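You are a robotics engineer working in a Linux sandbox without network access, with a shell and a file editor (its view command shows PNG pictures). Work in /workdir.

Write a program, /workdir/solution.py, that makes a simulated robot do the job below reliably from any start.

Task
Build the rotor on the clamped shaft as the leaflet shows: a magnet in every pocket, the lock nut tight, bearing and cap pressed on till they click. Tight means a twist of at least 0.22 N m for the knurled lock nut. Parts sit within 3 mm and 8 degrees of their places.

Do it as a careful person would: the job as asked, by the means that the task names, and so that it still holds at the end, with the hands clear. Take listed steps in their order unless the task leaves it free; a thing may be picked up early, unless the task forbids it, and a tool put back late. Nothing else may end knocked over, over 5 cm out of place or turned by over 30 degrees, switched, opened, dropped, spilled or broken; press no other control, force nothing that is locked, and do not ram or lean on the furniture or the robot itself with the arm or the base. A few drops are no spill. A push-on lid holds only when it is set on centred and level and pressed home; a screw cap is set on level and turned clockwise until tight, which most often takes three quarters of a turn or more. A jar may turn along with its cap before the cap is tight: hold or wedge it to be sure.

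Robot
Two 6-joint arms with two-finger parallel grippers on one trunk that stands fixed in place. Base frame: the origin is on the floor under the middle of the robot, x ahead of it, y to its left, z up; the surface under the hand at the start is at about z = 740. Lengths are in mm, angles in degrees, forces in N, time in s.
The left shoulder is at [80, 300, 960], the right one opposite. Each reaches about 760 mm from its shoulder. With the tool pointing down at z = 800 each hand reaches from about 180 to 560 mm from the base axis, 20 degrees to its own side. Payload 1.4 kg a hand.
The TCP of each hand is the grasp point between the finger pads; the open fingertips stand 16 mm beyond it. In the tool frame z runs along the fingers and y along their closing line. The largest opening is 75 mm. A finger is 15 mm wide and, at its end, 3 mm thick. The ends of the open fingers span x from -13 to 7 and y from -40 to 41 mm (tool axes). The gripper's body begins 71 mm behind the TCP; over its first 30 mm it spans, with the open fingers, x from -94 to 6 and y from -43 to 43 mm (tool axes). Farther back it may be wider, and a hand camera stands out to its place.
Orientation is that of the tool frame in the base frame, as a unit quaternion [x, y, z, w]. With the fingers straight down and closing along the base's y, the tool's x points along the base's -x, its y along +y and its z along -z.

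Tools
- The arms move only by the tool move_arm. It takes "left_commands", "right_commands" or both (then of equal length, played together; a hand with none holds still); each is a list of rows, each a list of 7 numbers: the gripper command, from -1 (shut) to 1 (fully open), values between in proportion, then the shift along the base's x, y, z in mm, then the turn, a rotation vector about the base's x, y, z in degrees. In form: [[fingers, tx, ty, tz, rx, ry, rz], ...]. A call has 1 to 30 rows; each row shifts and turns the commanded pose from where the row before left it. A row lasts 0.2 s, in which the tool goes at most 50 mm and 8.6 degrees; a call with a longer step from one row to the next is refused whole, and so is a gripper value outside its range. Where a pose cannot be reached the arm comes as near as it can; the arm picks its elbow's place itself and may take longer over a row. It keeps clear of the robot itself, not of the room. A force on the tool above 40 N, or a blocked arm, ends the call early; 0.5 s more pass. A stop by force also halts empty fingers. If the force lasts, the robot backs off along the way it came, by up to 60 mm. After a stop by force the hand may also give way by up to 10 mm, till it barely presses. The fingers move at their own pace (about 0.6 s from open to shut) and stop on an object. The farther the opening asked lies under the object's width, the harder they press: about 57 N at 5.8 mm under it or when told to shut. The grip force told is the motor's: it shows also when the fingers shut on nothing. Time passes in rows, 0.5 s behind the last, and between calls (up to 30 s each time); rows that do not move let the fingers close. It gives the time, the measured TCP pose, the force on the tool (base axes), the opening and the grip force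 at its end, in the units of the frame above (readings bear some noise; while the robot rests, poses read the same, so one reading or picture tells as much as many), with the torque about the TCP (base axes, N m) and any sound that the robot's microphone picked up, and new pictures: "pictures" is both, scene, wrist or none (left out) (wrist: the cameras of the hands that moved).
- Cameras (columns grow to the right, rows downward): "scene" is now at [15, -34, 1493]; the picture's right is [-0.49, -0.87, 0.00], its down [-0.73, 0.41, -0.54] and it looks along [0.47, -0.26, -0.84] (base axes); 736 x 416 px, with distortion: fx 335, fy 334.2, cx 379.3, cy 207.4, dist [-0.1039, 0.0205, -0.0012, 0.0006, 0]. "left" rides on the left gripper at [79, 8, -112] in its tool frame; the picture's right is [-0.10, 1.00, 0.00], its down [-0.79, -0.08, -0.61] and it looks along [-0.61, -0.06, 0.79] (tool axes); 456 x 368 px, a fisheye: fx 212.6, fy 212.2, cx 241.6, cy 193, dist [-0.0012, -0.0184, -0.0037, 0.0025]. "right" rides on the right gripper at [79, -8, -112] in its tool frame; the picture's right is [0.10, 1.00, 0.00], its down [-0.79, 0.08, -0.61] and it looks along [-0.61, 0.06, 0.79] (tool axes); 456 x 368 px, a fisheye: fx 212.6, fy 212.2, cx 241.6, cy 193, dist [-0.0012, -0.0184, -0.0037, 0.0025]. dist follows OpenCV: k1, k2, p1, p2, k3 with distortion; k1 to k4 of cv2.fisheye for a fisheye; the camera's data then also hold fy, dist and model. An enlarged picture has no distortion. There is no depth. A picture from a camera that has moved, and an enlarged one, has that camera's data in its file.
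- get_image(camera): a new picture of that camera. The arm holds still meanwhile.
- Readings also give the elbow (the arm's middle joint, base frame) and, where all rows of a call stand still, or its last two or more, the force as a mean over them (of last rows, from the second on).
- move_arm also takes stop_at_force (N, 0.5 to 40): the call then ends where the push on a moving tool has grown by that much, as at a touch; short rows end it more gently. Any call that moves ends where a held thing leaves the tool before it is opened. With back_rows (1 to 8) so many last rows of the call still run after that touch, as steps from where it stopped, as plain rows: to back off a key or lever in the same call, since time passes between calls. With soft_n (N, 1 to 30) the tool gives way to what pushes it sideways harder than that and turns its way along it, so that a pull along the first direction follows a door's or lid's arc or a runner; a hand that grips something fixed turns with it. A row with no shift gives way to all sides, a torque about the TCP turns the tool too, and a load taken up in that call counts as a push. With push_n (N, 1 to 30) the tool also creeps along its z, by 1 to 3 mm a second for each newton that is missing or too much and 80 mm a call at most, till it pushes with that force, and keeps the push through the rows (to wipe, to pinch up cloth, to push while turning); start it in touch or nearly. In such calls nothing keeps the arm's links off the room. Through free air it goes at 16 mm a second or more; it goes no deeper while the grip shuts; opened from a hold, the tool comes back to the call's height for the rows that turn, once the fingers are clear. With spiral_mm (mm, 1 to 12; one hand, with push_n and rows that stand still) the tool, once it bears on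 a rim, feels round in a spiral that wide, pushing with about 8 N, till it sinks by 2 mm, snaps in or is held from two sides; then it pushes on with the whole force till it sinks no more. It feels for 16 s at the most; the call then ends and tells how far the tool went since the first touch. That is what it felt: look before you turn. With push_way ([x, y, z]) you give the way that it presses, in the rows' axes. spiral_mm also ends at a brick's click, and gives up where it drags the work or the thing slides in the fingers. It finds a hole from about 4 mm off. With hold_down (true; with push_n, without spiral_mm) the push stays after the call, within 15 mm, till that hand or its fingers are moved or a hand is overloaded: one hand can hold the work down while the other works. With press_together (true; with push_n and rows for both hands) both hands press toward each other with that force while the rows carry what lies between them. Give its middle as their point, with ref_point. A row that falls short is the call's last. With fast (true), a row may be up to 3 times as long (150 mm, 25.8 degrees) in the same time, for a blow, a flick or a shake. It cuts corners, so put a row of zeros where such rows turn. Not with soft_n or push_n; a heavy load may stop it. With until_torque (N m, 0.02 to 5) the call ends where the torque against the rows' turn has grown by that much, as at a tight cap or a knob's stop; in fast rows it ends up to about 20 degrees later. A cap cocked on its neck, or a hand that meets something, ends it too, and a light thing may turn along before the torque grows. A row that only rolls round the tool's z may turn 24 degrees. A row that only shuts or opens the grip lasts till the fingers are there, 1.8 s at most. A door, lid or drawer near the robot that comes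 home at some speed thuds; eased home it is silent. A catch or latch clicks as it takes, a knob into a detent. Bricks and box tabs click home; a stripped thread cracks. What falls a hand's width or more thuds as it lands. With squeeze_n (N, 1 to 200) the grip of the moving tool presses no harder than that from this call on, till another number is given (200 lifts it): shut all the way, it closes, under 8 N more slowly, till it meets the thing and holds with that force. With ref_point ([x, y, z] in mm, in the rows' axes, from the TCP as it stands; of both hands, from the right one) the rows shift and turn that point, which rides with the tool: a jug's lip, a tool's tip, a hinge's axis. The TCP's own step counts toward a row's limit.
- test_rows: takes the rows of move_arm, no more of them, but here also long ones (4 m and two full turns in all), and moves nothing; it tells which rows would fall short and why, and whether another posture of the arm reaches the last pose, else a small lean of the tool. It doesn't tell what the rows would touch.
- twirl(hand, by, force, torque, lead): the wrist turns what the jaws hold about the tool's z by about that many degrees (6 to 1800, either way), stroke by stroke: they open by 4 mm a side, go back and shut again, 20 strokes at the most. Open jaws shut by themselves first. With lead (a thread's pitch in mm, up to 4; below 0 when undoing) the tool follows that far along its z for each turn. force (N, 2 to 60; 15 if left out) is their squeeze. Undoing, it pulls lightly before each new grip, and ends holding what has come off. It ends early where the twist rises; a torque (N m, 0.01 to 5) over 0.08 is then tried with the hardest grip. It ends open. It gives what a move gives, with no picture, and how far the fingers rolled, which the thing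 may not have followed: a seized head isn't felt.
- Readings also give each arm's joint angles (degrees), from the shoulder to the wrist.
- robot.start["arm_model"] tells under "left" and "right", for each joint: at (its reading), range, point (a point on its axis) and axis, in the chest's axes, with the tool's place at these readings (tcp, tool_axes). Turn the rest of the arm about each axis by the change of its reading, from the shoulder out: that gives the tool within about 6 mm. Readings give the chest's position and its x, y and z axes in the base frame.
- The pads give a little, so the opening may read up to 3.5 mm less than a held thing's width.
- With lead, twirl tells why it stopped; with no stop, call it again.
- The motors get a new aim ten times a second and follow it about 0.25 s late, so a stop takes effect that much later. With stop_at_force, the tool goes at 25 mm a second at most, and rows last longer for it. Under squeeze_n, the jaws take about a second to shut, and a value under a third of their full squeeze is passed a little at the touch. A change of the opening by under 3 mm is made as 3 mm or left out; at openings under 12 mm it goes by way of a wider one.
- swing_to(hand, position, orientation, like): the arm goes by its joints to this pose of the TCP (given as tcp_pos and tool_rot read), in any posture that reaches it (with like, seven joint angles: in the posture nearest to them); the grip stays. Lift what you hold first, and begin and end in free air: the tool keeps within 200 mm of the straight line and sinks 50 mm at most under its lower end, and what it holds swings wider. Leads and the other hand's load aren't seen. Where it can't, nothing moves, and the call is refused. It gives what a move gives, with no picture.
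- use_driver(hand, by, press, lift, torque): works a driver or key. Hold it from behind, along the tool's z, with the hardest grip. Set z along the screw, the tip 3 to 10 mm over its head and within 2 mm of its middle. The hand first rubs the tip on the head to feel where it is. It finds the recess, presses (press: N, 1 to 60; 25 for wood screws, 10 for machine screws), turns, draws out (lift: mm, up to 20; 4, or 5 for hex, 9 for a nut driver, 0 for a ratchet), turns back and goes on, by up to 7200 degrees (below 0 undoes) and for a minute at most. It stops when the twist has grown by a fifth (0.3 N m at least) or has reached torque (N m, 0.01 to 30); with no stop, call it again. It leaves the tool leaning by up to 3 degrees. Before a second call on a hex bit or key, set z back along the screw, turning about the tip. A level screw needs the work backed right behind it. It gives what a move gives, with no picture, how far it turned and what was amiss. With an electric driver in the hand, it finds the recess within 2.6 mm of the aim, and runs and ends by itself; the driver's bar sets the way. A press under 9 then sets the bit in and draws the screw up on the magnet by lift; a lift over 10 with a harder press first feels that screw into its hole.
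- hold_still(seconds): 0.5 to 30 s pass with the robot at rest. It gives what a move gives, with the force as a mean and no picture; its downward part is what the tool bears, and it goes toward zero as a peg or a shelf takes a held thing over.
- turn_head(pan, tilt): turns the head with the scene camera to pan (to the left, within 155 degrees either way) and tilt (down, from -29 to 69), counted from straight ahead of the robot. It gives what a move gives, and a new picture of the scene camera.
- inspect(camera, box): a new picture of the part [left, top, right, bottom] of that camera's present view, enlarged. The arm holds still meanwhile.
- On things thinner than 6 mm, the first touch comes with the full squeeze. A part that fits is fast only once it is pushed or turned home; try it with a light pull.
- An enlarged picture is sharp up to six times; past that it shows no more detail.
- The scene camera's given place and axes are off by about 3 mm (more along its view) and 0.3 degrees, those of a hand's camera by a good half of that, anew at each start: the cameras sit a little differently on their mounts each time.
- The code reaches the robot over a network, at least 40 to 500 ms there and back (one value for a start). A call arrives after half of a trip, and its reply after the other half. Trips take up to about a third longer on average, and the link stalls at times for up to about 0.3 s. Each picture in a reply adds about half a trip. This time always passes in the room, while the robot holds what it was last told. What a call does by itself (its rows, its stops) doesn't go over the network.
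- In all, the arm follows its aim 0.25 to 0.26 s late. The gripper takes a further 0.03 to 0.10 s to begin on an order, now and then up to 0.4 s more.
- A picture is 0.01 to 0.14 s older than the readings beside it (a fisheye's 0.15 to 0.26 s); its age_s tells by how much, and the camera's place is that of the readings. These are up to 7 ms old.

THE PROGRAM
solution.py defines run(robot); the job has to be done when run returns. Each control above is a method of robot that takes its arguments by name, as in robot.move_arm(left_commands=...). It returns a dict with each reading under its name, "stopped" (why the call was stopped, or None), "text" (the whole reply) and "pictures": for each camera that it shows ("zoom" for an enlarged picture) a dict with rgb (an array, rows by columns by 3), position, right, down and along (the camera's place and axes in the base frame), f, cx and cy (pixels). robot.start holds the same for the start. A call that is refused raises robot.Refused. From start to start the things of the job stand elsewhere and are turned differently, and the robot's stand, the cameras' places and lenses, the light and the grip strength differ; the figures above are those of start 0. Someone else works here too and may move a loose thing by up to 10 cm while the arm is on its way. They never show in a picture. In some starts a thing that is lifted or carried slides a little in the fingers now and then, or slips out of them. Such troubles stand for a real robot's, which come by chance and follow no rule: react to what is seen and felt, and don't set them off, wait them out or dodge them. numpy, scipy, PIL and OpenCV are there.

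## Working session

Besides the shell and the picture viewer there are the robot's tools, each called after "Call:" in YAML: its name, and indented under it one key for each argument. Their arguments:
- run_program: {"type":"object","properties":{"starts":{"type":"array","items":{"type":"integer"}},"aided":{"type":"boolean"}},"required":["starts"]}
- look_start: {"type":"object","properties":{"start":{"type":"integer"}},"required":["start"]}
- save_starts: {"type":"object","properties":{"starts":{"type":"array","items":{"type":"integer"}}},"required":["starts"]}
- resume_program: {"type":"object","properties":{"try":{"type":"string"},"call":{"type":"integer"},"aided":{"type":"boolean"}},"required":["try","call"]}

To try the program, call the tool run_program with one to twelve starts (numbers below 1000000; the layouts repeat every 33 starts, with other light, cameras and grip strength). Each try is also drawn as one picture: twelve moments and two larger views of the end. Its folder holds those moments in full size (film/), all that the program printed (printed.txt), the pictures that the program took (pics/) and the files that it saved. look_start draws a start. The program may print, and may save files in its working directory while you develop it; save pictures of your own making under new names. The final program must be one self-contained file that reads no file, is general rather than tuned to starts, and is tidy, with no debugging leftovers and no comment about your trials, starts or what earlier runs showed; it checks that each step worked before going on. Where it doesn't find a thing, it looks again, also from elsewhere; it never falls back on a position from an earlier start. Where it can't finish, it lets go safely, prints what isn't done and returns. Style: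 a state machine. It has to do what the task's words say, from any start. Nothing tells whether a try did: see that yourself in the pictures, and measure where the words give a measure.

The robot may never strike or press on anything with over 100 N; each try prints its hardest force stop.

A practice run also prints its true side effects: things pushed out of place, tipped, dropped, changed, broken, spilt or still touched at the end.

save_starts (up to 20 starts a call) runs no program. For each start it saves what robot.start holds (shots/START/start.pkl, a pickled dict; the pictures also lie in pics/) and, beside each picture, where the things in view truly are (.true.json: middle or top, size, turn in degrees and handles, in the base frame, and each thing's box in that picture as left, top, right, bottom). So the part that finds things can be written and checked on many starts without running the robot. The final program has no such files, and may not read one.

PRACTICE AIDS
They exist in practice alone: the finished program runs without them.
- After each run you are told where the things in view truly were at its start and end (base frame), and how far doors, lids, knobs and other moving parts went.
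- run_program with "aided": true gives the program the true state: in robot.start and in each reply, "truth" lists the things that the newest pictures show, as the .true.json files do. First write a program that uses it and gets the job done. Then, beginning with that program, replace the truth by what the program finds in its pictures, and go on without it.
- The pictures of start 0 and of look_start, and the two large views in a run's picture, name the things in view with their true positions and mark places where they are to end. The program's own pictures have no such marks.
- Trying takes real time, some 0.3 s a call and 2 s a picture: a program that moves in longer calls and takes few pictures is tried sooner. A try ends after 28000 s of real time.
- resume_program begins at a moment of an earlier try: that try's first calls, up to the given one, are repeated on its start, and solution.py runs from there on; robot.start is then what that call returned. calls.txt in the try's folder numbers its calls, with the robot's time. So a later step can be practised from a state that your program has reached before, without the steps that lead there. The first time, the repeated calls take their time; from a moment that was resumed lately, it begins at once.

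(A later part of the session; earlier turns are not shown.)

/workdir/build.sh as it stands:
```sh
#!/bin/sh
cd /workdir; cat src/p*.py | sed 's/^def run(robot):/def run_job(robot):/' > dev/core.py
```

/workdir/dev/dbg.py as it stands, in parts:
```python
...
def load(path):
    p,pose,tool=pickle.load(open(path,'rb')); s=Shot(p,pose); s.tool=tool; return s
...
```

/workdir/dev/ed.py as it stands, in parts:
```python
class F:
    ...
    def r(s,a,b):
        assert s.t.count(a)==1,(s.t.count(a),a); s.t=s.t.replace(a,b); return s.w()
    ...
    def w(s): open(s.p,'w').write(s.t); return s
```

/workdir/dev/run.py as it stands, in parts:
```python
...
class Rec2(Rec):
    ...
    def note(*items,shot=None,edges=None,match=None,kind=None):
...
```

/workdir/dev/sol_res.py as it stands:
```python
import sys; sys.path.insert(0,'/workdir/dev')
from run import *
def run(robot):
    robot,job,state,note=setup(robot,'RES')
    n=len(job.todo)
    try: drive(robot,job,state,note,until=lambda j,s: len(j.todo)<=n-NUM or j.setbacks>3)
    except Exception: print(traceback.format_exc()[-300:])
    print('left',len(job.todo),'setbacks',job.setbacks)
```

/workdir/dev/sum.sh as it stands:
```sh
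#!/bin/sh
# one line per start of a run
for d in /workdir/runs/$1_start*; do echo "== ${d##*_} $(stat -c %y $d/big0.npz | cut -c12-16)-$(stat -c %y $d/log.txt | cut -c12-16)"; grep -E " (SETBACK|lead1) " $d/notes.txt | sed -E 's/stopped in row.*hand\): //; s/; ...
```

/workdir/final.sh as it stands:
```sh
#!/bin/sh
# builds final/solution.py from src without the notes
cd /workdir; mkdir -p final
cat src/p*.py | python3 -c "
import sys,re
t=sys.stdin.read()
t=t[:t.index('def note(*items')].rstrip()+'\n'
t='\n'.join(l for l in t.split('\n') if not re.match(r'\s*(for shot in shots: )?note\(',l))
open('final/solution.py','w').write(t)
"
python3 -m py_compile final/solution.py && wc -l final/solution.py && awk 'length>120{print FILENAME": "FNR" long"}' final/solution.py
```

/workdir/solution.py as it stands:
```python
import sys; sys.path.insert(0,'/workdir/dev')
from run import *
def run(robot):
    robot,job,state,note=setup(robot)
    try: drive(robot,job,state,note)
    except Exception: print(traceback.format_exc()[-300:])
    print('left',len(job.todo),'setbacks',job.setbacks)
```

Call:
run_program:
  starts: [142,208,103,105,107,108,110,112]

```text
start 142: the program ran to its end; ended at 1849 s after 903 calls; force stops 0; side effects: none; picture: runs/070_start142/film.png
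truly, at the start (base frame, mm): balance disc middle [653.0, 262.0, 759.0], turned -44.0 degrees; rotor core middle [580.0, 215.0, 758.0], turned -132.0 degrees; magnet block middle [200.0, 355.0, 759.0], turned -66.0 degrees; magnet block middle [219.0, 313.0, 759.0], turned -66.0 degrees; magnet block middle [213.0, 462.0, 759.0], turned -66.0 degrees; magnet block middle [231.0, 420.0, 759.0], turned -66.0 degrees; balance disc middle [721.0, 196.0, 759.0], turned -44.0 degrees; rotor core middle [454.0, 120.0, 753.0], turned 85.0 degrees; magnet block middle [250.0, 378.0, 759.0], turned -66.0 degrees; magnet block middle [269.0, 336.0, 759.0], turned -66.0 degrees; magnet block middle [263.0, 484.0, 759.0], turned -66.0 degrees; magnet block middle [282.0, 442.0, 759.0], turned -66.0 degrees; magnet block middle [300.0, 400.0, 759.0], turned -66.0 degrees; magnet block middle [319.0, 358.0, 759.0], turned -66.0 degrees; knurled lock nut middle [541.0, 395.0, 746.0], turned -25.0 degrees; red-sealed bearing middle [350.0, 244.0, 744.0], turned -97.0 degrees
truly, at the end (base frame, mm): balance disc middle [450.0, 336.0, 843.0], turned -151.0 degrees; rotor core middle [449.0, 336.0, 802.0], turned -44.0 degrees; magnet block middle [427.0, 341.0, 802.0], turned 76.0 degrees; magnet block middle [427.0, 341.0, 827.0], turned 77.0 degrees; magnet block middle [433.0, 319.0, 827.0], turned 138.0 degrees; magnet block middle [464.0, 352.0, 802.0], turned -44.0 degrees; balance disc middle [449.0, 336.0, 786.0], turned -118.0 degrees; rotor core middle [449.0, 336.0, 828.0], turned -43.0 degrees; magnet block middle [442.0, 357.0, 802.0], turned 16.0 degrees; magnet block middle [471.0, 331.0, 802.0], turned -103.0 degrees; magnet block middle [470.0, 331.0, 827.0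], turned -103.0 degrees; magnet block middle [455.0, 315.0, 827.0], turned -162.0 degrees; magnet block middle [464.0, 352.0, 827.0], turned -42.0 degrees; magnet block middle [433.0, 320.0, 802.0], turned -44.0 degrees; knurled lock nut middle [449.0, 336.0, 852.0], turned -77.0 degrees; red-sealed bearing middle [449.0, 336.0, 866.0], turned -93.0 degrees
left 0 setbacks 0

start 208: the program ran to its end; ended at 1914 s after 902 calls; force stops 0; side effects: none; picture: runs/070_start208/film.png
truly, at the start (base frame, mm): balance disc middle [653.0, 262.0, 759.0], turned -44.0 degrees; rotor core middle [580.0, 215.0, 758.0], turned -132.0 degrees; magnet block middle [200.0, 355.0, 759.0], turned -66.0 degrees; magnet block middle [219.0, 313.0, 759.0], turned -66.0 degrees; magnet block middle [213.0, 462.0, 759.0], turned -66.0 degrees; magnet block middle [231.0, 420.0, 759.0], turned -66.0 degrees; balance disc middle [721.0, 196.0, 759.0], turned -44.0 degrees; rotor core middle [454.0, 120.0, 753.0], turned 85.0 degrees; magnet block middle [250.0, 378.0, 759.0], turned -66.0 degrees; magnet block middle [269.0, 336.0, 759.0], turned -66.0 degrees; magnet block middle [263.0, 484.0, 759.0], turned -66.0 degrees; magnet block middle [282.0, 442.0, 759.0], turned -66.0 degrees; magnet block middle [300.0, 400.0, 759.0], turned -66.0 degrees; magnet block middle [319.0, 358.0, 759.0], turned -66.0 degrees; knurled lock nut middle [541.0, 395.0, 746.0], turned -25.0 degrees; red-sealed bearing middle [350.0, 244.0, 744.0], turned -97.0 degrees
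truly, at the end (base frame, mm): balance disc middle [449.0, 336.0, 786.0], turned -150.0 degrees; rotor core middle [449.0, 336.0, 802.0], turned -46.0 degrees; magnet block middle [427.0, 342.0, 802.0], turned 74.0 degrees; magnet block middle [427.0, 341.0, 827.0], turned 77.0 degrees; magnet block middle [434.0, 320.0, 827.0], turned 136.0 degrees; magnet block middle [443.0, 357.0, 802.0], turned 14.0 degrees; balance disc middle [448.0, 336.0, 843.0], turned -107.0 degrees; rotor core middle [449.0, 336.0, 828.0], turned -42.0 degrees; magnet block middle [465.0, 351.0, 802.0], turned -46.0 degrees; magnet block middle [470.0, 330.0, 802.0], turned -105.0 degrees; magnet block middle [455.0, 315.0, 827.0], turned -162.0 degrees; magnet block middle [464.0, 352.0, 827.0], turned -42.0 degrees; magnet block middle [471.0, 331.0, 827.0], turned -103.0 degrees; magnet block middle [433.0, 320.0, 802.0], turned -46.0 degrees; knurled lock nut middle [449.0, 336.0, 852.0], turned -75.0 degrees; red-sealed bearing middle [449.0, 336.0, 866.0], turned 137.0 degrees
left 0 setbacks 0

start 103: the program ran to its end; ended at 2181 s after 949 calls; force stops 0; side effects: none; picture: runs/070_start103/film.png
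truly, at the start (base frame, mm): balance disc middle [485.0, -173.0, 759.0], turned -88.0 degrees; rotor core middle [450.0, -550.0, 753.0], turned -142.0 degrees; magnet block middle [553.0, 281.0, 759.0], turned -120.0 degrees; magnet block middle [530.0, 241.0, 759.0], turned -120.0 degrees; magnet block middle [507.0, 201.0, 759.0], turned -120.0 degrees; magnet block middle [484.0, 161.0, 759.0], turned -120.0 degrees; magnet block middle [600.0, 254.0, 759.0], turned -120.0 degrees; magnet block middle [578.0, 214.0, 759.0], turned -120.0 degrees; balance disc middle [489.0, -268.0, 759.0], turned -88.0 degrees; rotor core middle [524.0, -367.0, 758.0], turned 84.0 degrees; magnet block middle [555.0, 174.0, 759.0], turned -120.0 degrees; magnet block middle [532.0, 134.0, 759.0], turned -120.0 degrees; magnet block middle [648.0, 227.0, 759.0], turned -120.0 degrees; magnet block middle [625.0, 187.0, 759.0], turned -120.0 degrees; magnet block middle [603.0, 147.0, 759.0], turned -120.0 degrees; magnet block middle [580.0, 107.0, 759.0], turned -120.0 degrees
truly, at the end (base frame, mm): balance disc middle [455.0, -30.0, 786.0], turned 132.0 degrees; rotor core middle [455.0, -30.0, 802.0], turned -91.0 degrees; magnet block middle [466.0, -50.0, 802.0], turned 29.0 degrees; magnet block middle [433.0, -30.0, 802.0], turned -90.0 degrees; magnet block middle [466.0, -11.0, 827.0], turned 150.0 degrees; magnet block middle [443.0, -49.0, 802.0], turned 149.0 degrees; magnet block middle [433.0, -30.0, 827.0], turned 91.0 degrees; balance disc middle [455.0, -30.0, 843.0], turned -87.0 degrees; rotor core middle [455.0, -30.0, 828.0], turned -89.0 degrees; magnet block middle [466.0, -49.0, 827.0], turned -150.0 degrees; magnet block middle [477.0, -30.0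, 827.0], turned -90.0 degrees; knurled lock nut middle [455.0, -30.0, 852.0], turned 90.0 degrees; red-sealed bearing middle [455.0, -30.0, 866.0], turned -146.0 degrees; encoder cap middle [455.0, -30.0, 880.0], turned 162.0 degrees
left 0 setbacks 0

start 105: the program ran to its end; ended at 2014 s after 1002 calls; force stops 0; side effects: none; picture: runs/070_start105/film.png
truly, at the start (base frame, mm): balance disc middle [533.0, -291.0, 759.0], turned -86.0 degrees; rotor core middle [593.0, 0.0, 753.0], turned 39.0 degrees; magnet block middle [359.0, 220.0, 759.0], turned -72.0 degrees; magnet block middle [373.0, 176.0, 759.0], turned -72.0 degrees; magnet block middle [387.0, 133.0, 759.0], turned -72.0 degrees; magnet block middle [402.0, 89.0, 759.0], turned -72.0 degrees; magnet block middle [411.0, 237.0, 759.0], turned -72.0 degrees; magnet block middle [425.0, 194.0, 759.0], turned -72.0 degrees; balance disc middle [541.0, -386.0, 759.0], turned -86.0 degrees; rotor core middle [340.0, -483.0, 753.0], turned 100.0 degrees; magnet block middle [439.0, 150.0, 759.0], turned -72.0 degrees; magnet block middle [454.0, 106.0, 759.0], turned -72.0 degrees; magnet block middle [463.0, 254.0, 759.0], turned -72.0 degrees; magnet block middle [477.0, 211.0, 759.0], turned -72.0 degrees; magnet block middle [492.0, 167.0, 759.0], turned -72.0 degrees; magnet block middle [506.0, 123.0, 759.0], turned -72.0 degrees
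truly, at the end (base frame, mm): balance disc middle [455.0, -80.0, 843.0], turned -85.0 degrees; rotor core middle [455.0, -80.0, 828.0], turned -91.0 degrees; magnet block middle [444.0, -60.0, 827.0], turned -150.0 degrees; magnet block middle [477.0, -82.0, 802.0], turned -94.0 degrees; magnet block middle [467.0, -61.0, 802.0], turned -32.0 degrees; magnet block middle [465.0, -100.0, 802.0], turned -153.0 degrees; magnet block middle [444.0, -99.0, 827.0], turned -31.0 degrees; magnet block middle [467.0, -60.0, 827.0], turned -31.0 degrees; balance disc middle [455.0, -80.0, 786.0], turned -87.0 degrees; rotor core middle [455.0, -80.0, 802.0], turned -93.0 degrees; magnet block middle [443.0, -99.0, 802.0], turned -34.0 degrees; magnet block middle [477.0, -80.0, 827.0], turned -91.0 degrees; magnet block middle [433.0, -79.0, 802.0], turned -93.0 degrees; magnet block middle [433.0, -79.0, 827.0], turned -91.0 degrees; magnet block middle [466.0, -99.0, 827.0], turned -151.0 degrees; knurled lock nut middle [455.0, -80.0, 852.0], turned 57.0 degrees
left 0 setbacks 0

start 107: the program ran to its end; ended at 1885 s after 952 calls; force stops 0; side effects: none; picture: runs/070_start107/film.png
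truly, at the start (base frame, mm): balance disc middle [577.0, -179.0, 759.0], turned -65.0 degrees; rotor core middle [381.0, -16.0, 753.0], turned -140.0 degrees; magnet block middle [391.0, 274.0, 759.0], turned -113.0 degrees; magnet block middle [373.0, 231.0, 759.0], turned -113.0 degrees; magnet block middle [355.0, 189.0, 759.0], turned -113.0 degrees; magnet block middle [337.0, 147.0, 759.0], turned -113.0 degrees; magnet block middle [442.0, 252.0, 759.0], turned -113.0 degrees; magnet block middle [424.0, 210.0, 759.0], turned -113.0 degrees; balance disc middle [617.0, -266.0, 759.0], turned -65.0 degrees; rotor core middle [363.0, -200.0, 753.0], turned -23.0 degrees; magnet block middle [406.0, 167.0, 759.0], turned -113.0 degrees; magnet block middle [388.0, 125.0, 759.0], turned -113.0 degrees; magnet block middle [492.0, 230.0, 759.0], turned -113.0 degrees; magnet block middle [474.0, 188.0, 759.0], turned -113.0 degrees; magnet block middle [456.0, 146.0, 759.0], turned -113.0 degrees; magnet block middle [438.0, 104.0, 759.0], turned -113.0 degrees
truly, at the end (base frame, mm): balance disc middle [505.0, -30.0, 786.0], turned -67.0 degrees; rotor core middle [505.0, -30.0, 828.0], turned -90.0 degrees; magnet block middle [494.0, -11.0, 802.0], turned -151.0 degrees; magnet block middle [494.0, -11.0, 827.0], turned -150.0 degrees; magnet block middle [483.0, -30.0, 802.0], turned -91.0 degrees; magnet block middle [516.0, -49.0, 827.0], turned -151.0 degrees; magnet block middle [494.0, -49.0, 802.0], turned 148.0 degrees; magnet block middle [527.0, -31.0, 802.0], turned 89.0 degrees; balance disc middle [505.0, -30.0, 843.0], turned -65.0 degrees; rotor core middle [505.0, -30.0, 802.0], turned -91.0 degrees; magnet block middle [517.0,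 -11.0, 802.0], turned 149.0 degrees; magnet block middle [527.0, -30.0, 827.0], turned -91.0 degrees; magnet block middle [483.0, -30.0, 827.0], turned -90.0 degrees; magnet block middle [516.0, -11.0, 827.0], turned 150.0 degrees; magnet block middle [516.0, -50.0, 802.0], turned -150.0 degrees; magnet block middle [494.0, -49.0, 827.0], turned 151.0 degrees
left 0 setbacks 0

start 108: the program ran to its end; ended at 1785 s after 881 calls; force stops 0; side effects: none; picture: runs/070_start108/film.png
truly, at the start (base frame, mm): balance disc middle [490.0, -131.0, 759.0], turned -90.0 degrees; rotor core middle [637.0, -189.0, 753.0], turned -101.0 degrees; magnet block middle [412.0, 356.0, 759.0], turned -67.0 degrees; magnet block middle [430.0, 314.0, 759.0], turned -67.0 degrees; magnet block middle [448.0, 271.0, 759.0], turned -67.0 degrees; magnet block middle [466.0, 229.0, 759.0], turned -67.0 degrees; magnet block middle [463.0, 378.0, 759.0], turned -67.0 degrees; magnet block middle [481.0, 335.0, 759.0], turned -67.0 degrees; balance disc middle [490.0, -226.0, 759.0], turned -90.0 degrees; rotor core middle [620.0, -86.0, 753.0], turned -32.0 degrees; magnet block middle [499.0, 293.0, 759.0], turned -67.0 degrees; magnet block middle [516.0, 250.0, 759.0], turned -67.0 degrees; magnet block middle [514.0, 399.0, 759.0], turned -67.0 degrees; magnet block middle [532.0, 356.0, 759.0], turned -67.0 degrees; magnet block middle [549.0, 314.0, 759.0], turned -67.0 degrees; magnet block middle [567.0, 272.0, 759.0], turned -67.0 degrees
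truly, at the end (base frame, mm): balance disc middle [455.0, 70.0, 786.0], turned -59.0 degrees; rotor core middle [455.0, 70.0, 828.0], turned -87.0 degrees; magnet block middle [433.0, 69.0, 827.0], turned -88.0 degrees; magnet block middle [477.0, 71.0, 827.0], turned -88.0 degrees; magnet block middle [465.0, 51.0, 802.0], turned -150.0 degrees; magnet block middle [467.0, 51.0, 827.0], turned -147.0 degrees; magnet block middle [466.0, 89.0, 802.0], turned -30.0 degrees; magnet block middle [477.0, 70.0, 802.0], turned -90.0 degrees; balance disc middle [455.0, 70.0, 843.0], turned -59.0 degrees; rotor core middle [455.0, 70.0, 802.0], turned -90.0 degrees; magnet block middle [443.0, 51.0, 802.0], turned 150.0 degrees; magnet block middle [465.0, 90.0, 827.0], turned -28.0 degrees; magnet block middle [443.0, 90.0, 802.0], turned -151.0 degrees; magnet block middle [443.0, 89.0, 827.0], turned -147.0 degrees; magnet block middle [445.0, 50.0, 827.0], turned 152.0 degrees; knurled lock nut middle [455.0, 70.0, 852.0], turned 75.0 degrees
left 0 setbacks 0

start 110: the program ran to its end; ended at 1713 s after 934 calls; force stops 0; side effects: none; picture: runs/070_start110/film.png
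truly, at the start (base frame, mm): balance disc middle [515.0, -289.0, 759.0], turned -81.0 degrees; rotor core middle [537.0, -117.0, 753.0], turned 76.0 degrees; magnet block middle [245.0, 64.0, 759.0], turned -52.0 degrees; magnet block middle [273.0, 28.0, 759.0], turned -52.0 degrees; magnet block middle [302.0, -8.0, 759.0], turned -52.0 degrees; magnet block middle [330.0, -44.0, 759.0], turned -52.0 degrees; magnet block middle [288.0, 98.0, 759.0], turned -52.0 degrees; magnet block middle [316.0, 62.0, 759.0], turned -52.0 degrees; balance disc middle [530.0, -383.0, 759.0], turned -81.0 degrees; rotor core middle [534.0, -630.0, 753.0], turned 65.0 degrees; magnet block middle [345.0, 26.0, 759.0], turned -52.0 degrees; magnet block middle [373.0, -10.0, 759.0], turned -52.0 degrees; magnet block middle [331.0, 132.0, 759.0], turned -52.0 degrees; magnet block middle [359.0, 96.0, 759.0], turned -52.0 degrees; magnet block middle [388.0, 60.0, 759.0], turned -52.0 degrees; magnet block middle [416.0, 24.0, 759.0], turned -52.0 degrees
truly, at the end (base frame, mm): balance disc middle [405.0, -130.0, 786.0], turned -125.0 degrees; rotor core middle [405.0, -130.0, 802.0], turned -84.0 degrees; magnet block middle [418.0, -149.0, 802.0], turned -146.0 degrees; magnet block middle [393.0, -112.0, 827.0], turned 32.0 degrees; magnet block middle [417.0, -149.0, 827.0], turned -148.0 degrees; magnet block middle [427.0, -129.0, 827.0], turned -89.0 degrees; magnet block middle [382.0, -133.0, 802.0], turned -84.0 degrees; magnet block middle [414.0, -110.0, 802.0], turned -25.0 degrees; balance disc middle [405.0, -130.0, 843.0], turned -111.0 degrees; rotor core middle [405.0, -130.0, 828.0], turned 93.0 degrees; magnet block middle [427.0, -128.0, 802.0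], turned -84.0 degrees; magnet block middle [395.0, -150.0, 802.0], turned -25.0 degrees; magnet block middle [383.0, -131.0, 827.0], turned -86.0 degrees; magnet block middle [415.0, -110.0, 827.0], turned -28.0 degrees; magnet block middle [392.0, -112.0, 802.0], turned 35.0 degrees; magnet block middle [395.0, -150.0, 827.0], turned -28.0 degrees
left 0 setbacks 0

start 112: the program ran to its end; ended at 2004 s after 913 calls; force stops 0; side effects: none; picture: runs/070_start112/film.png
truly, at the start (base frame, mm): balance disc middle [510.0, -257.0, 759.0], turned -96.0 degrees; rotor core middle [512.0, -559.0, 753.0], turned 130.0 degrees; magnet block middle [345.0, 177.0, 759.0], turned -82.0 degrees; magnet block middle [351.0, 132.0, 759.0], turned -82.0 degrees; magnet block middle [357.0, 86.0, 759.0], turned -82.0 degrees; magnet block middle [363.0, 41.0, 759.0], turned -82.0 degrees; magnet block middle [399.0, 185.0, 759.0], turned -82.0 degrees; magnet block middle [406.0, 139.0, 759.0], turned -82.0 degrees; balance disc middle [500.0, -352.0, 759.0], turned -96.0 degrees; rotor core middle [612.0, -311.0, 753.0], turned -13.0 degrees; magnet block middle [412.0, 93.0, 759.0], turned -82.0 degrees; magnet block middle [418.0, 48.0, 759.0], turned -82.0 degrees; magnet block middle [454.0, 192.0, 759.0], turned -82.0 degrees; magnet block middle [460.0, 146.0, 759.0], turned -82.0 degrees; magnet block middle [466.0, 101.0, 759.0], turned -82.0 degrees; magnet block middle [472.0, 55.0, 759.0], turned -82.0 degrees
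truly, at the end (base frame, mm): balance disc middle [455.0, -80.0, 786.0], turned -104.0 degrees; rotor core middle [455.0, -80.0, 802.0], turned -86.0 degrees; magnet block middle [477.0, -79.0, 827.0], turned -87.0 degrees; magnet block middle [465.0, -60.0, 802.0], turned -27.0 degrees; magnet block middle [442.0, -62.0, 802.0], turned 33.0 degrees; magnet block middle [467.0, -99.0, 802.0], turned -147.0 degrees; magnet block middle [432.0, -82.0, 802.0], turned -86.0 degrees; magnet block middle [445.0, -101.0, 802.0], turned -28.0 degrees; balance disc middle [455.0, -80.0, 843.0], turned -86.0 degrees; rotor core middle [455.0, -80.0, 828.0], turned -86.0 degrees; magnet block middle [477.0, -79.0, 802.0], turned -87.0 degrees; magnet block middle [467.0, -99.0, 827.0], turned -147.0 degrees; magnet block middle [432.0, -82.0, 827.0], turned -87.0 degrees; magnet block middle [443.0, -62.0, 827.0], turned -147.0 degrees; magnet block middle [445.0, -100.0, 827.0], turned -27.0 degrees; magnet block middle [465.0, -60.0, 827.0], turned -28.0 degrees
left 0 setbacks 0
```

```bash
cd /workdir; dev/sum.sh 070 8; grep -E " (plan|see|held|seated|stock) rotor|core " runs/070_start110/notes.txt | grep -E "plan|see |stock|seated" | cut -c1-170 | head -20
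```

```text
== start103 06:45-07:29
== start105 06:45-07:29
342 the right arm was stopped: the held thing left the tool
370 lead1 magnet 0.98 [307 63 741 y29 t0,-0]
421 the magnet does not go into its pocket
== start107 06:45-07:27
365 the core is not where it was
391 lead1 core 1.00 [336 21 742 y10 t0,0]
== start108 06:45-07:12
== start110 06:45-07:22
346 the right arm was stopped: the held thing left the tool
368 lead1 core 1.00 [408 -644 742 y37 t0,0]
876 the cap is not where it was
898 lead1 cap 0.95 [280 -133 742 y0 t-0,0]
== start112 06:45-07:26
341 the core is not where it was
367 lead1 core 1.00 [662 -301 742 y17 t-0,0]
== start142 06:45-07:28
== start208 06:45-07:28
16 stock core 0.85 1.00 [538.5 -120.0 740.0 y-14.1 t-0.0,0.2]
17 stock core 0.83 1.00 [538.1 -634.2 740.1 y-25.4 t-0.0,0.4]
82 plan core 0.00 right [0.6 -1.6 27.4 y-70.0 t-3.4,9.3] [538.5 -120.0 740.0 y-14.1 t-0.0,0.2] None False
85 see core 1.00 [1.0 0.1 1.5 y0.0 t0.0,-0.3]
89 see core 1.00 [-0.4 -0.2 0.2 y0.0 t0.0,-0.1]
113 seated core 0.84 [0.2 -0.2 0.1 y0.2 t0.1,-0.2]
332 plan core 6.15 right [-2.9 5.0 27.2 y120.0 t16.4,-28.5] [538.1 -634.2 740.1 y-25.4 t-0.0,0.4] None False
336 see core 1.00 [-4.7 -3.4 3.1 y-0.1 t-0.0,0.6]
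341 see core 1.00 [-0.7 0.2 0.4 y0.0 t-0.0,0.1]
368 plan core 0.00 right [0.6 -1.6 27.4 y-70.0 t-3.4,9.3] [408.6 -644.4 742.4 y-142.7 t0.0,0.0] None False
371 see core 1.00 [-0.6 -0.6 0.0 y0.1 t-0.6,-0.4]
375 see core 1.00 [-0.4 -0.6 0.5 y0.1 t-0.0,-0.1]
386 seated core 0.69 [0.3 0.1 0.0 y5.4 t-0.0,-0.0]
398 seated core 0.95 [-0.4 0.0 0.3 y0.2 t0.0,-0.1]
633 seated core 0.67 [0.5 -0.2 -0.0 y2.9 t-0.0,-0.0]
```

```bash
cd /workdir; ls runs/070_start110/sh | grep -E "^0*(85|89|368|371|375|36[0-9])" ; ls runs/070_start110 | head -20; cat mont.py | head -20; sed -n 1,60p dev/run.py | cut -c1-160
```

```text
0085_see.jpg
0085_see.pk
0089_see.jpg
0089_see.pk
0368_lead0.jpg
0368_lead0.pk
0368_lead1.jpg
0368_lead1.pk
0371_see.jpg
0371_see.pk
0375_see.jpg
0375_see.pk
0853_held.jpg
0853_held.pk
0854_plate.jpg
0854_plate.pk
0855_seated.jpg
0855_seated.pk
0891_overview.jpg
0891_overview.pk
0898_lead0.jpg
0898_lead0.pk
0898_lead1.jpg
0898_lead1.pk
big0.npz
big1.npz
big10.npz
big11.npz
big12.npz
big13.npz
big2.npz
big3.npz
big4.npz
big5.npz
big6.npz
big7.npz
big8.npz
big9.npz
calls.txt
film
film.png
log.pkl
log.txt
notes.txt
import sys
from PIL import Image, ImageDraw
import os
if os.path.exists("/tmp/m.png"): os.remove("/tmp/m.png")
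def mont(files, out, cols=2, scale=1.0, label=True):
    ims=[Image.open(f).convert('RGB') for f in files]
    ims=[i.resize((int(i.width*scale),int(i.height*scale)),Image.LANCZOS) for i in ims]
    w=max(i.width for i in ims); h=max(i.height for i in ims)
    rows=(len(ims)+cols-1)//cols
    M=Image.new('RGB',(w*cols,h*rows))
    d=ImageDraw.Draw(M)
    for k,i in enumerate(ims):
        M.paste(i,((k%cols)*w,(k//cols)*h))
        if label: d.text(((k%cols)*w+3,(k//cols)*h+3),'/'.join(files[k].split('/')[-3:]),fill=(255,255,0))
    M.save(out)
if __name__=='__main__':
    mont(sys.argv[4:],sys.argv[1],int(sys.argv[2]),float(sys.argv[3]))
import sys,os,io,traceback,time; sys.path.insert(0,'/workdir/dev')
import core
from dbg import *
class Rec2(Rec):
    def __init__(s,robot,n=0): super().__init__(robot); s.n0=n; s.f=open('log.txt','w')
    def __getattr__(s,n):
        f=Rec.__getattr__(s,n)
        def g(**kw):
            r=f(**kw); side='left' if 'left_commands' in kw or kw.get('hand')=='left' else 'right'
            if n not in('inspect','get_image','test_rows'):
                o={k:v for k,v in kw.items() if 'commands' not in k and k not in('position','like','orientation')}; R=np.array(kw.get(side+'_commands',[[0]*7]))
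                s.f.write('%d t%.0f %s %s n%d g%.2f %s %s p%s F%s T%s w%.1f %s\n'%(s.n(),r['t'],n[:5],side[0],len(R),R[-1,0],R[:,1:].sum(0).round(1).tolist(),o 
            return r
        return g
    def n(s): return s.n0+len(s.log)
def dump(job,state,robot):
    class P(pickle.Pickler):
        def persistent_id(s,o):
            if o is robot: return ('robot',)
            if isinstance(o,Kind): return ('kind',[k for k,v in vars(core).items() if v is o][0])
            if isinstance(o,Shot) or isinstance(o,np.ndarray) and o.size>1e5:
                key=BIG.get(id(o))
                if key is None:
                    key=BIG[id(o)]=(os.path.abspath('big%d.npz'%len(BIG)),o)
                    if isinstance(o,Shot): np.savez_compressed(key[0],rgb=o.rgb,k=[o.f,o.cx,o.cy],pose=o.pose)
                    else: np.savez_compressed(key[0],a=o)
                return ('big',key[0])
    os.makedirs('st',exist_ok=True)
    P(open('st/%d.pkl'%robot.n(),'wb')).dump((job,state.__name__))
BIG={}
def undump(path,robot):
    memo={}
    class U(pickle.Unpickler):
        def persistent_load(s,p):
            if p[0]=='robot': return robot
            if p[0]=='kind': return getattr(core,p[1])
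            if p[1] not in memo:
                z=np.load(p[1]); memo[p[1]]=z['a'] if 'a' in z else Shot(dict(rgb=z['rgb'],f=z['k'][0],cx=z['k'][1],cy=z['k'][2]),z['pose'])
            return memo[p[1]]
    job,name=U(open(path,'rb')).load(); return job,getattr(job,name)
def fmt(x):
    if isinstance(x,np.ndarray) and x.shape==(4,4): return pp(x)
    if isinstance(x,(float,np.floating)): return '%.2f'%x
    return str(x)
def setup(robot,resume=None):
    n=int(resume.split('/')[-1]) if resume else 0
    robot=Rec2(robot,n); LOG=open('notes.txt','w'); os.makedirs('sh',exist_ok=True)
    def note(*items,shot=None,edges=None,match=None,kind=None):
        LOG.write('%d '%robot.n()+' '.join(map(fmt,items))+'\n'); LOG.flush()
        if shot is not None:
            name='sh/%04d_%s'%(robot.n(),items[0]); im=shot.rgb
            if match is not None:
                if edges is None: edges=kind.edges(shot.eye(match.pose))
                im=draw(shot,edges,match.pose,match.hits if match.hits is not None and len(match.hits)==len(edges) else None)
            cv2.imwrite(name+'.jpg',im[...,::-1],[1,90])
            pickle.dump((cv2.imencode('.png',shot.rgb)[1],shot.f,shot.cx,shot.cy,shot.pose,getattr(shot,'tool',None),None if match is None else match.pose,[fmt(
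    core.note=note
    if resume: job,state=undump('/workdir/runs/%s/st/%s.pkl'%tuple(resume.split('/')),robot)
    else: job=core.Job(robot); state=job.start
    return robot,job,state,note
```

```bash
cd /workdir; python3 - <<'E'
import pickle,cv2,numpy as np
ims=[]
for n in ('0085_see','0089_see','0371_see','0375_see'):
    t=pickle.load(open('runs/070_start110/sh/%s.pk'%n,'rb'))
    im=cv2.imdecode(t[0],1)[...,::-1]
    ims.append(cv2.resize(im,(420,420)))
cv2.imwrite('/tmp/m.png',np.hstack(ims))
E
```

```text
(no output)
```

View /tmp/m.png

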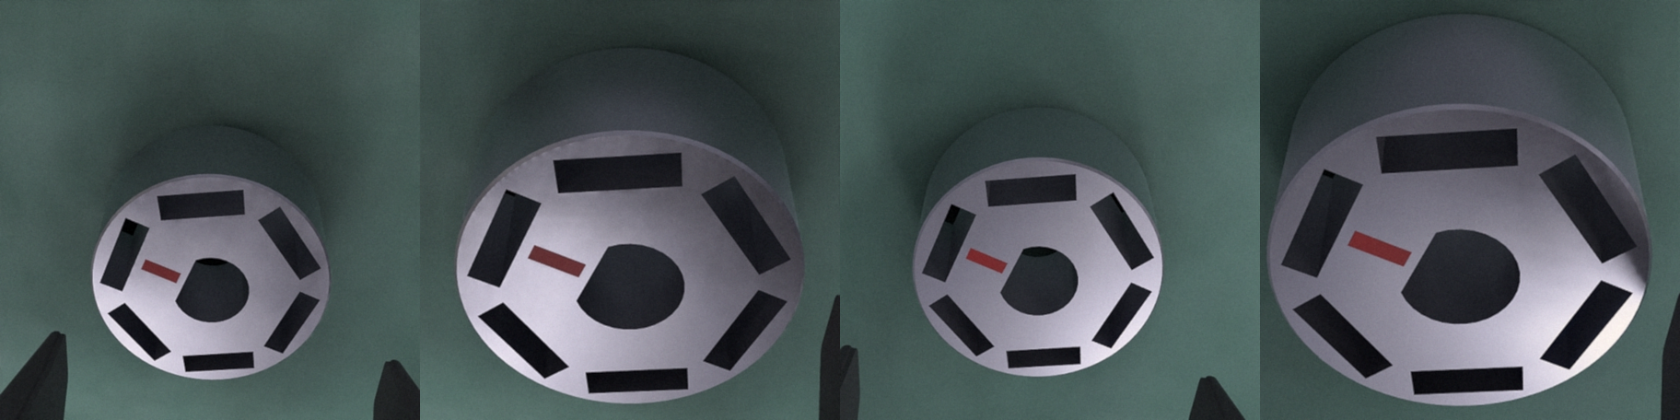

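```bash
cd /workdir; python3 - <<'E'
import sys,re; sys.path.insert(0,'dev')
from ed import F
f=F('p5')
f.t=f.t.replace('self.note(','self.take_in(').replace('def note(self, reply):','def take_in(self, reply):'); f.w()
f=F('p3')
f.r("""        self.name, self.edges, self.radius, self.height, self.rest = name, edges, radius, height, rest
        self.weight = weight
        self.yaws, self.grip, self.opening, self.symmetry, self.tint = yaws, grip, opening, symmetry, tint
""","""        self.name, self.edges, self.radius, self.height, self.weight = name, edges, radius, height, weight
        self.rest, self.yaws, self.symmetry, self.tint = rest, yaws, symmetry, tint
        self.grip, self.opening = grip, opening
""")
E
grep -rn "\.note(" src dev/run.py dev/dbg.py dev/sol_res.py dev/sol_drop.py | head; sed -i 's/\.note(/.take_in(/' dev/sol_res.py dev/sol_drop.py dev/run.py
./build.sh; ./final.sh; python dev/lint.py; grep -n -i -E "note|debug|trial|start [0-9]|run [0-9]|open\(|import |print\(" final/solution.py; python3 - <<'E'
t=open('/workdir/final/solution.py').read()
import re
print(re.findall(r'.*\n\n\n\n.*',t)[:10]); print([l for l in t.split('\n') if l!=l.rstrip()][:3])
E
grep -n "#" final/solution.py | cut -c1-150; tail -22 final/solution.py
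```

```text
2300 final/solution.py
unused: []
plate_edges {'eye'}
core_edges {'eye'}
undefined: set()
7:import itertools
8:import math
9:from functools import lru_cache
11:import cv2
12:import numpy as np
13:from scipy.optimize import least_squares, linear_sum_assignment
14:from scipy.spatial.transform import Rotation
2298:        print("Not done: %s (%s)" % (", ".join(place.kind.name for place in job.todo), job.trouble))
2300:        print("The rotor is built.")
[]
[]
16:# ------------------------------------------------------------------ geometry
17:# Lengths are in mm and angles in degrees. Poses are 4 x 4 matrices.
121:# ---------------------------------------------------------------- kinematics
160:# -------------------------------------------------------------------- vision
161:# A model is an array of edge points, one a row: position, tangent, outward
162:# direction, the colour channel that shows the edge, and the sign of that
163:# channel's change going outward (0 for either).
380:# --------------------------------------------------------------------- parts
381:# A part's frame has its origin in the middle of its underside and z up.
731:# --------------------------------------------------------------- head camera
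733:TRUNK_HIDES = 220.0  # the head cannot see the bench nearer than this
831:# ---------------------------------------------------------------------- arms
834:SLAB_FRONT, SLAB_END, SLAB_BOTTOM, SLAB_TOP = 168.0, 444.0, 790.0, 868.0  # the trunk's slab, with a berth
835:STIFFNESS = np.array([1500.0, 1500.0, 1500.0, 175.0, 175.0, 175.0])  # N mm a degree
1096:# ------------------------------------------------------------------ planning
1097:# A grip table holds a cost for each arm, lean and facing; it is infinite where that grip cannot be had.
1104:LANDING = np.array([0.3, 5.5, 0.0])  # where a magnet's leading corner is set down in its pocket
1525:# ------------------------------------------------------------------- the job
1530:# Where a magnet's leading corner is aimed in its pocket, how far the magnet is still tipped, and the force on it.
1568:    # ---- moving between places
1609:    # ---- states: finding things
1797:    # ---- states: setbacks
1834:    # ---- states: choosing and picking
1996:    # ---- states: building
            if clicked or arm.force[2] > 32:
                break
        arm.move(self.tool_at(seat - 2), speed=60.0)
        if not clicked:
            raise Setback("the %s did not click" % self.kind.name)
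        self.resume = self.check_seat
        self.let_go(self.kind.opening)
        return self.check_seat

    def finish(self):
        self.clear_view()


def run(robot):
    job = Job(robot)
    state = job.start
    while state is not None:
        state = job.step(state)
    if job.todo:
        print("Not done: %s (%s)" % (", ".join(place.kind.name for place in job.todo), job.trouble))
    else:
        print("The rotor is built.")
```

```bash
cd /workdir; cp final/solution.py solution.py; cp final/solution.py final/v071.py
md5sum solution.py
```

```text
d16221e46498ec91207bf1971a973d4a  solution.py
```

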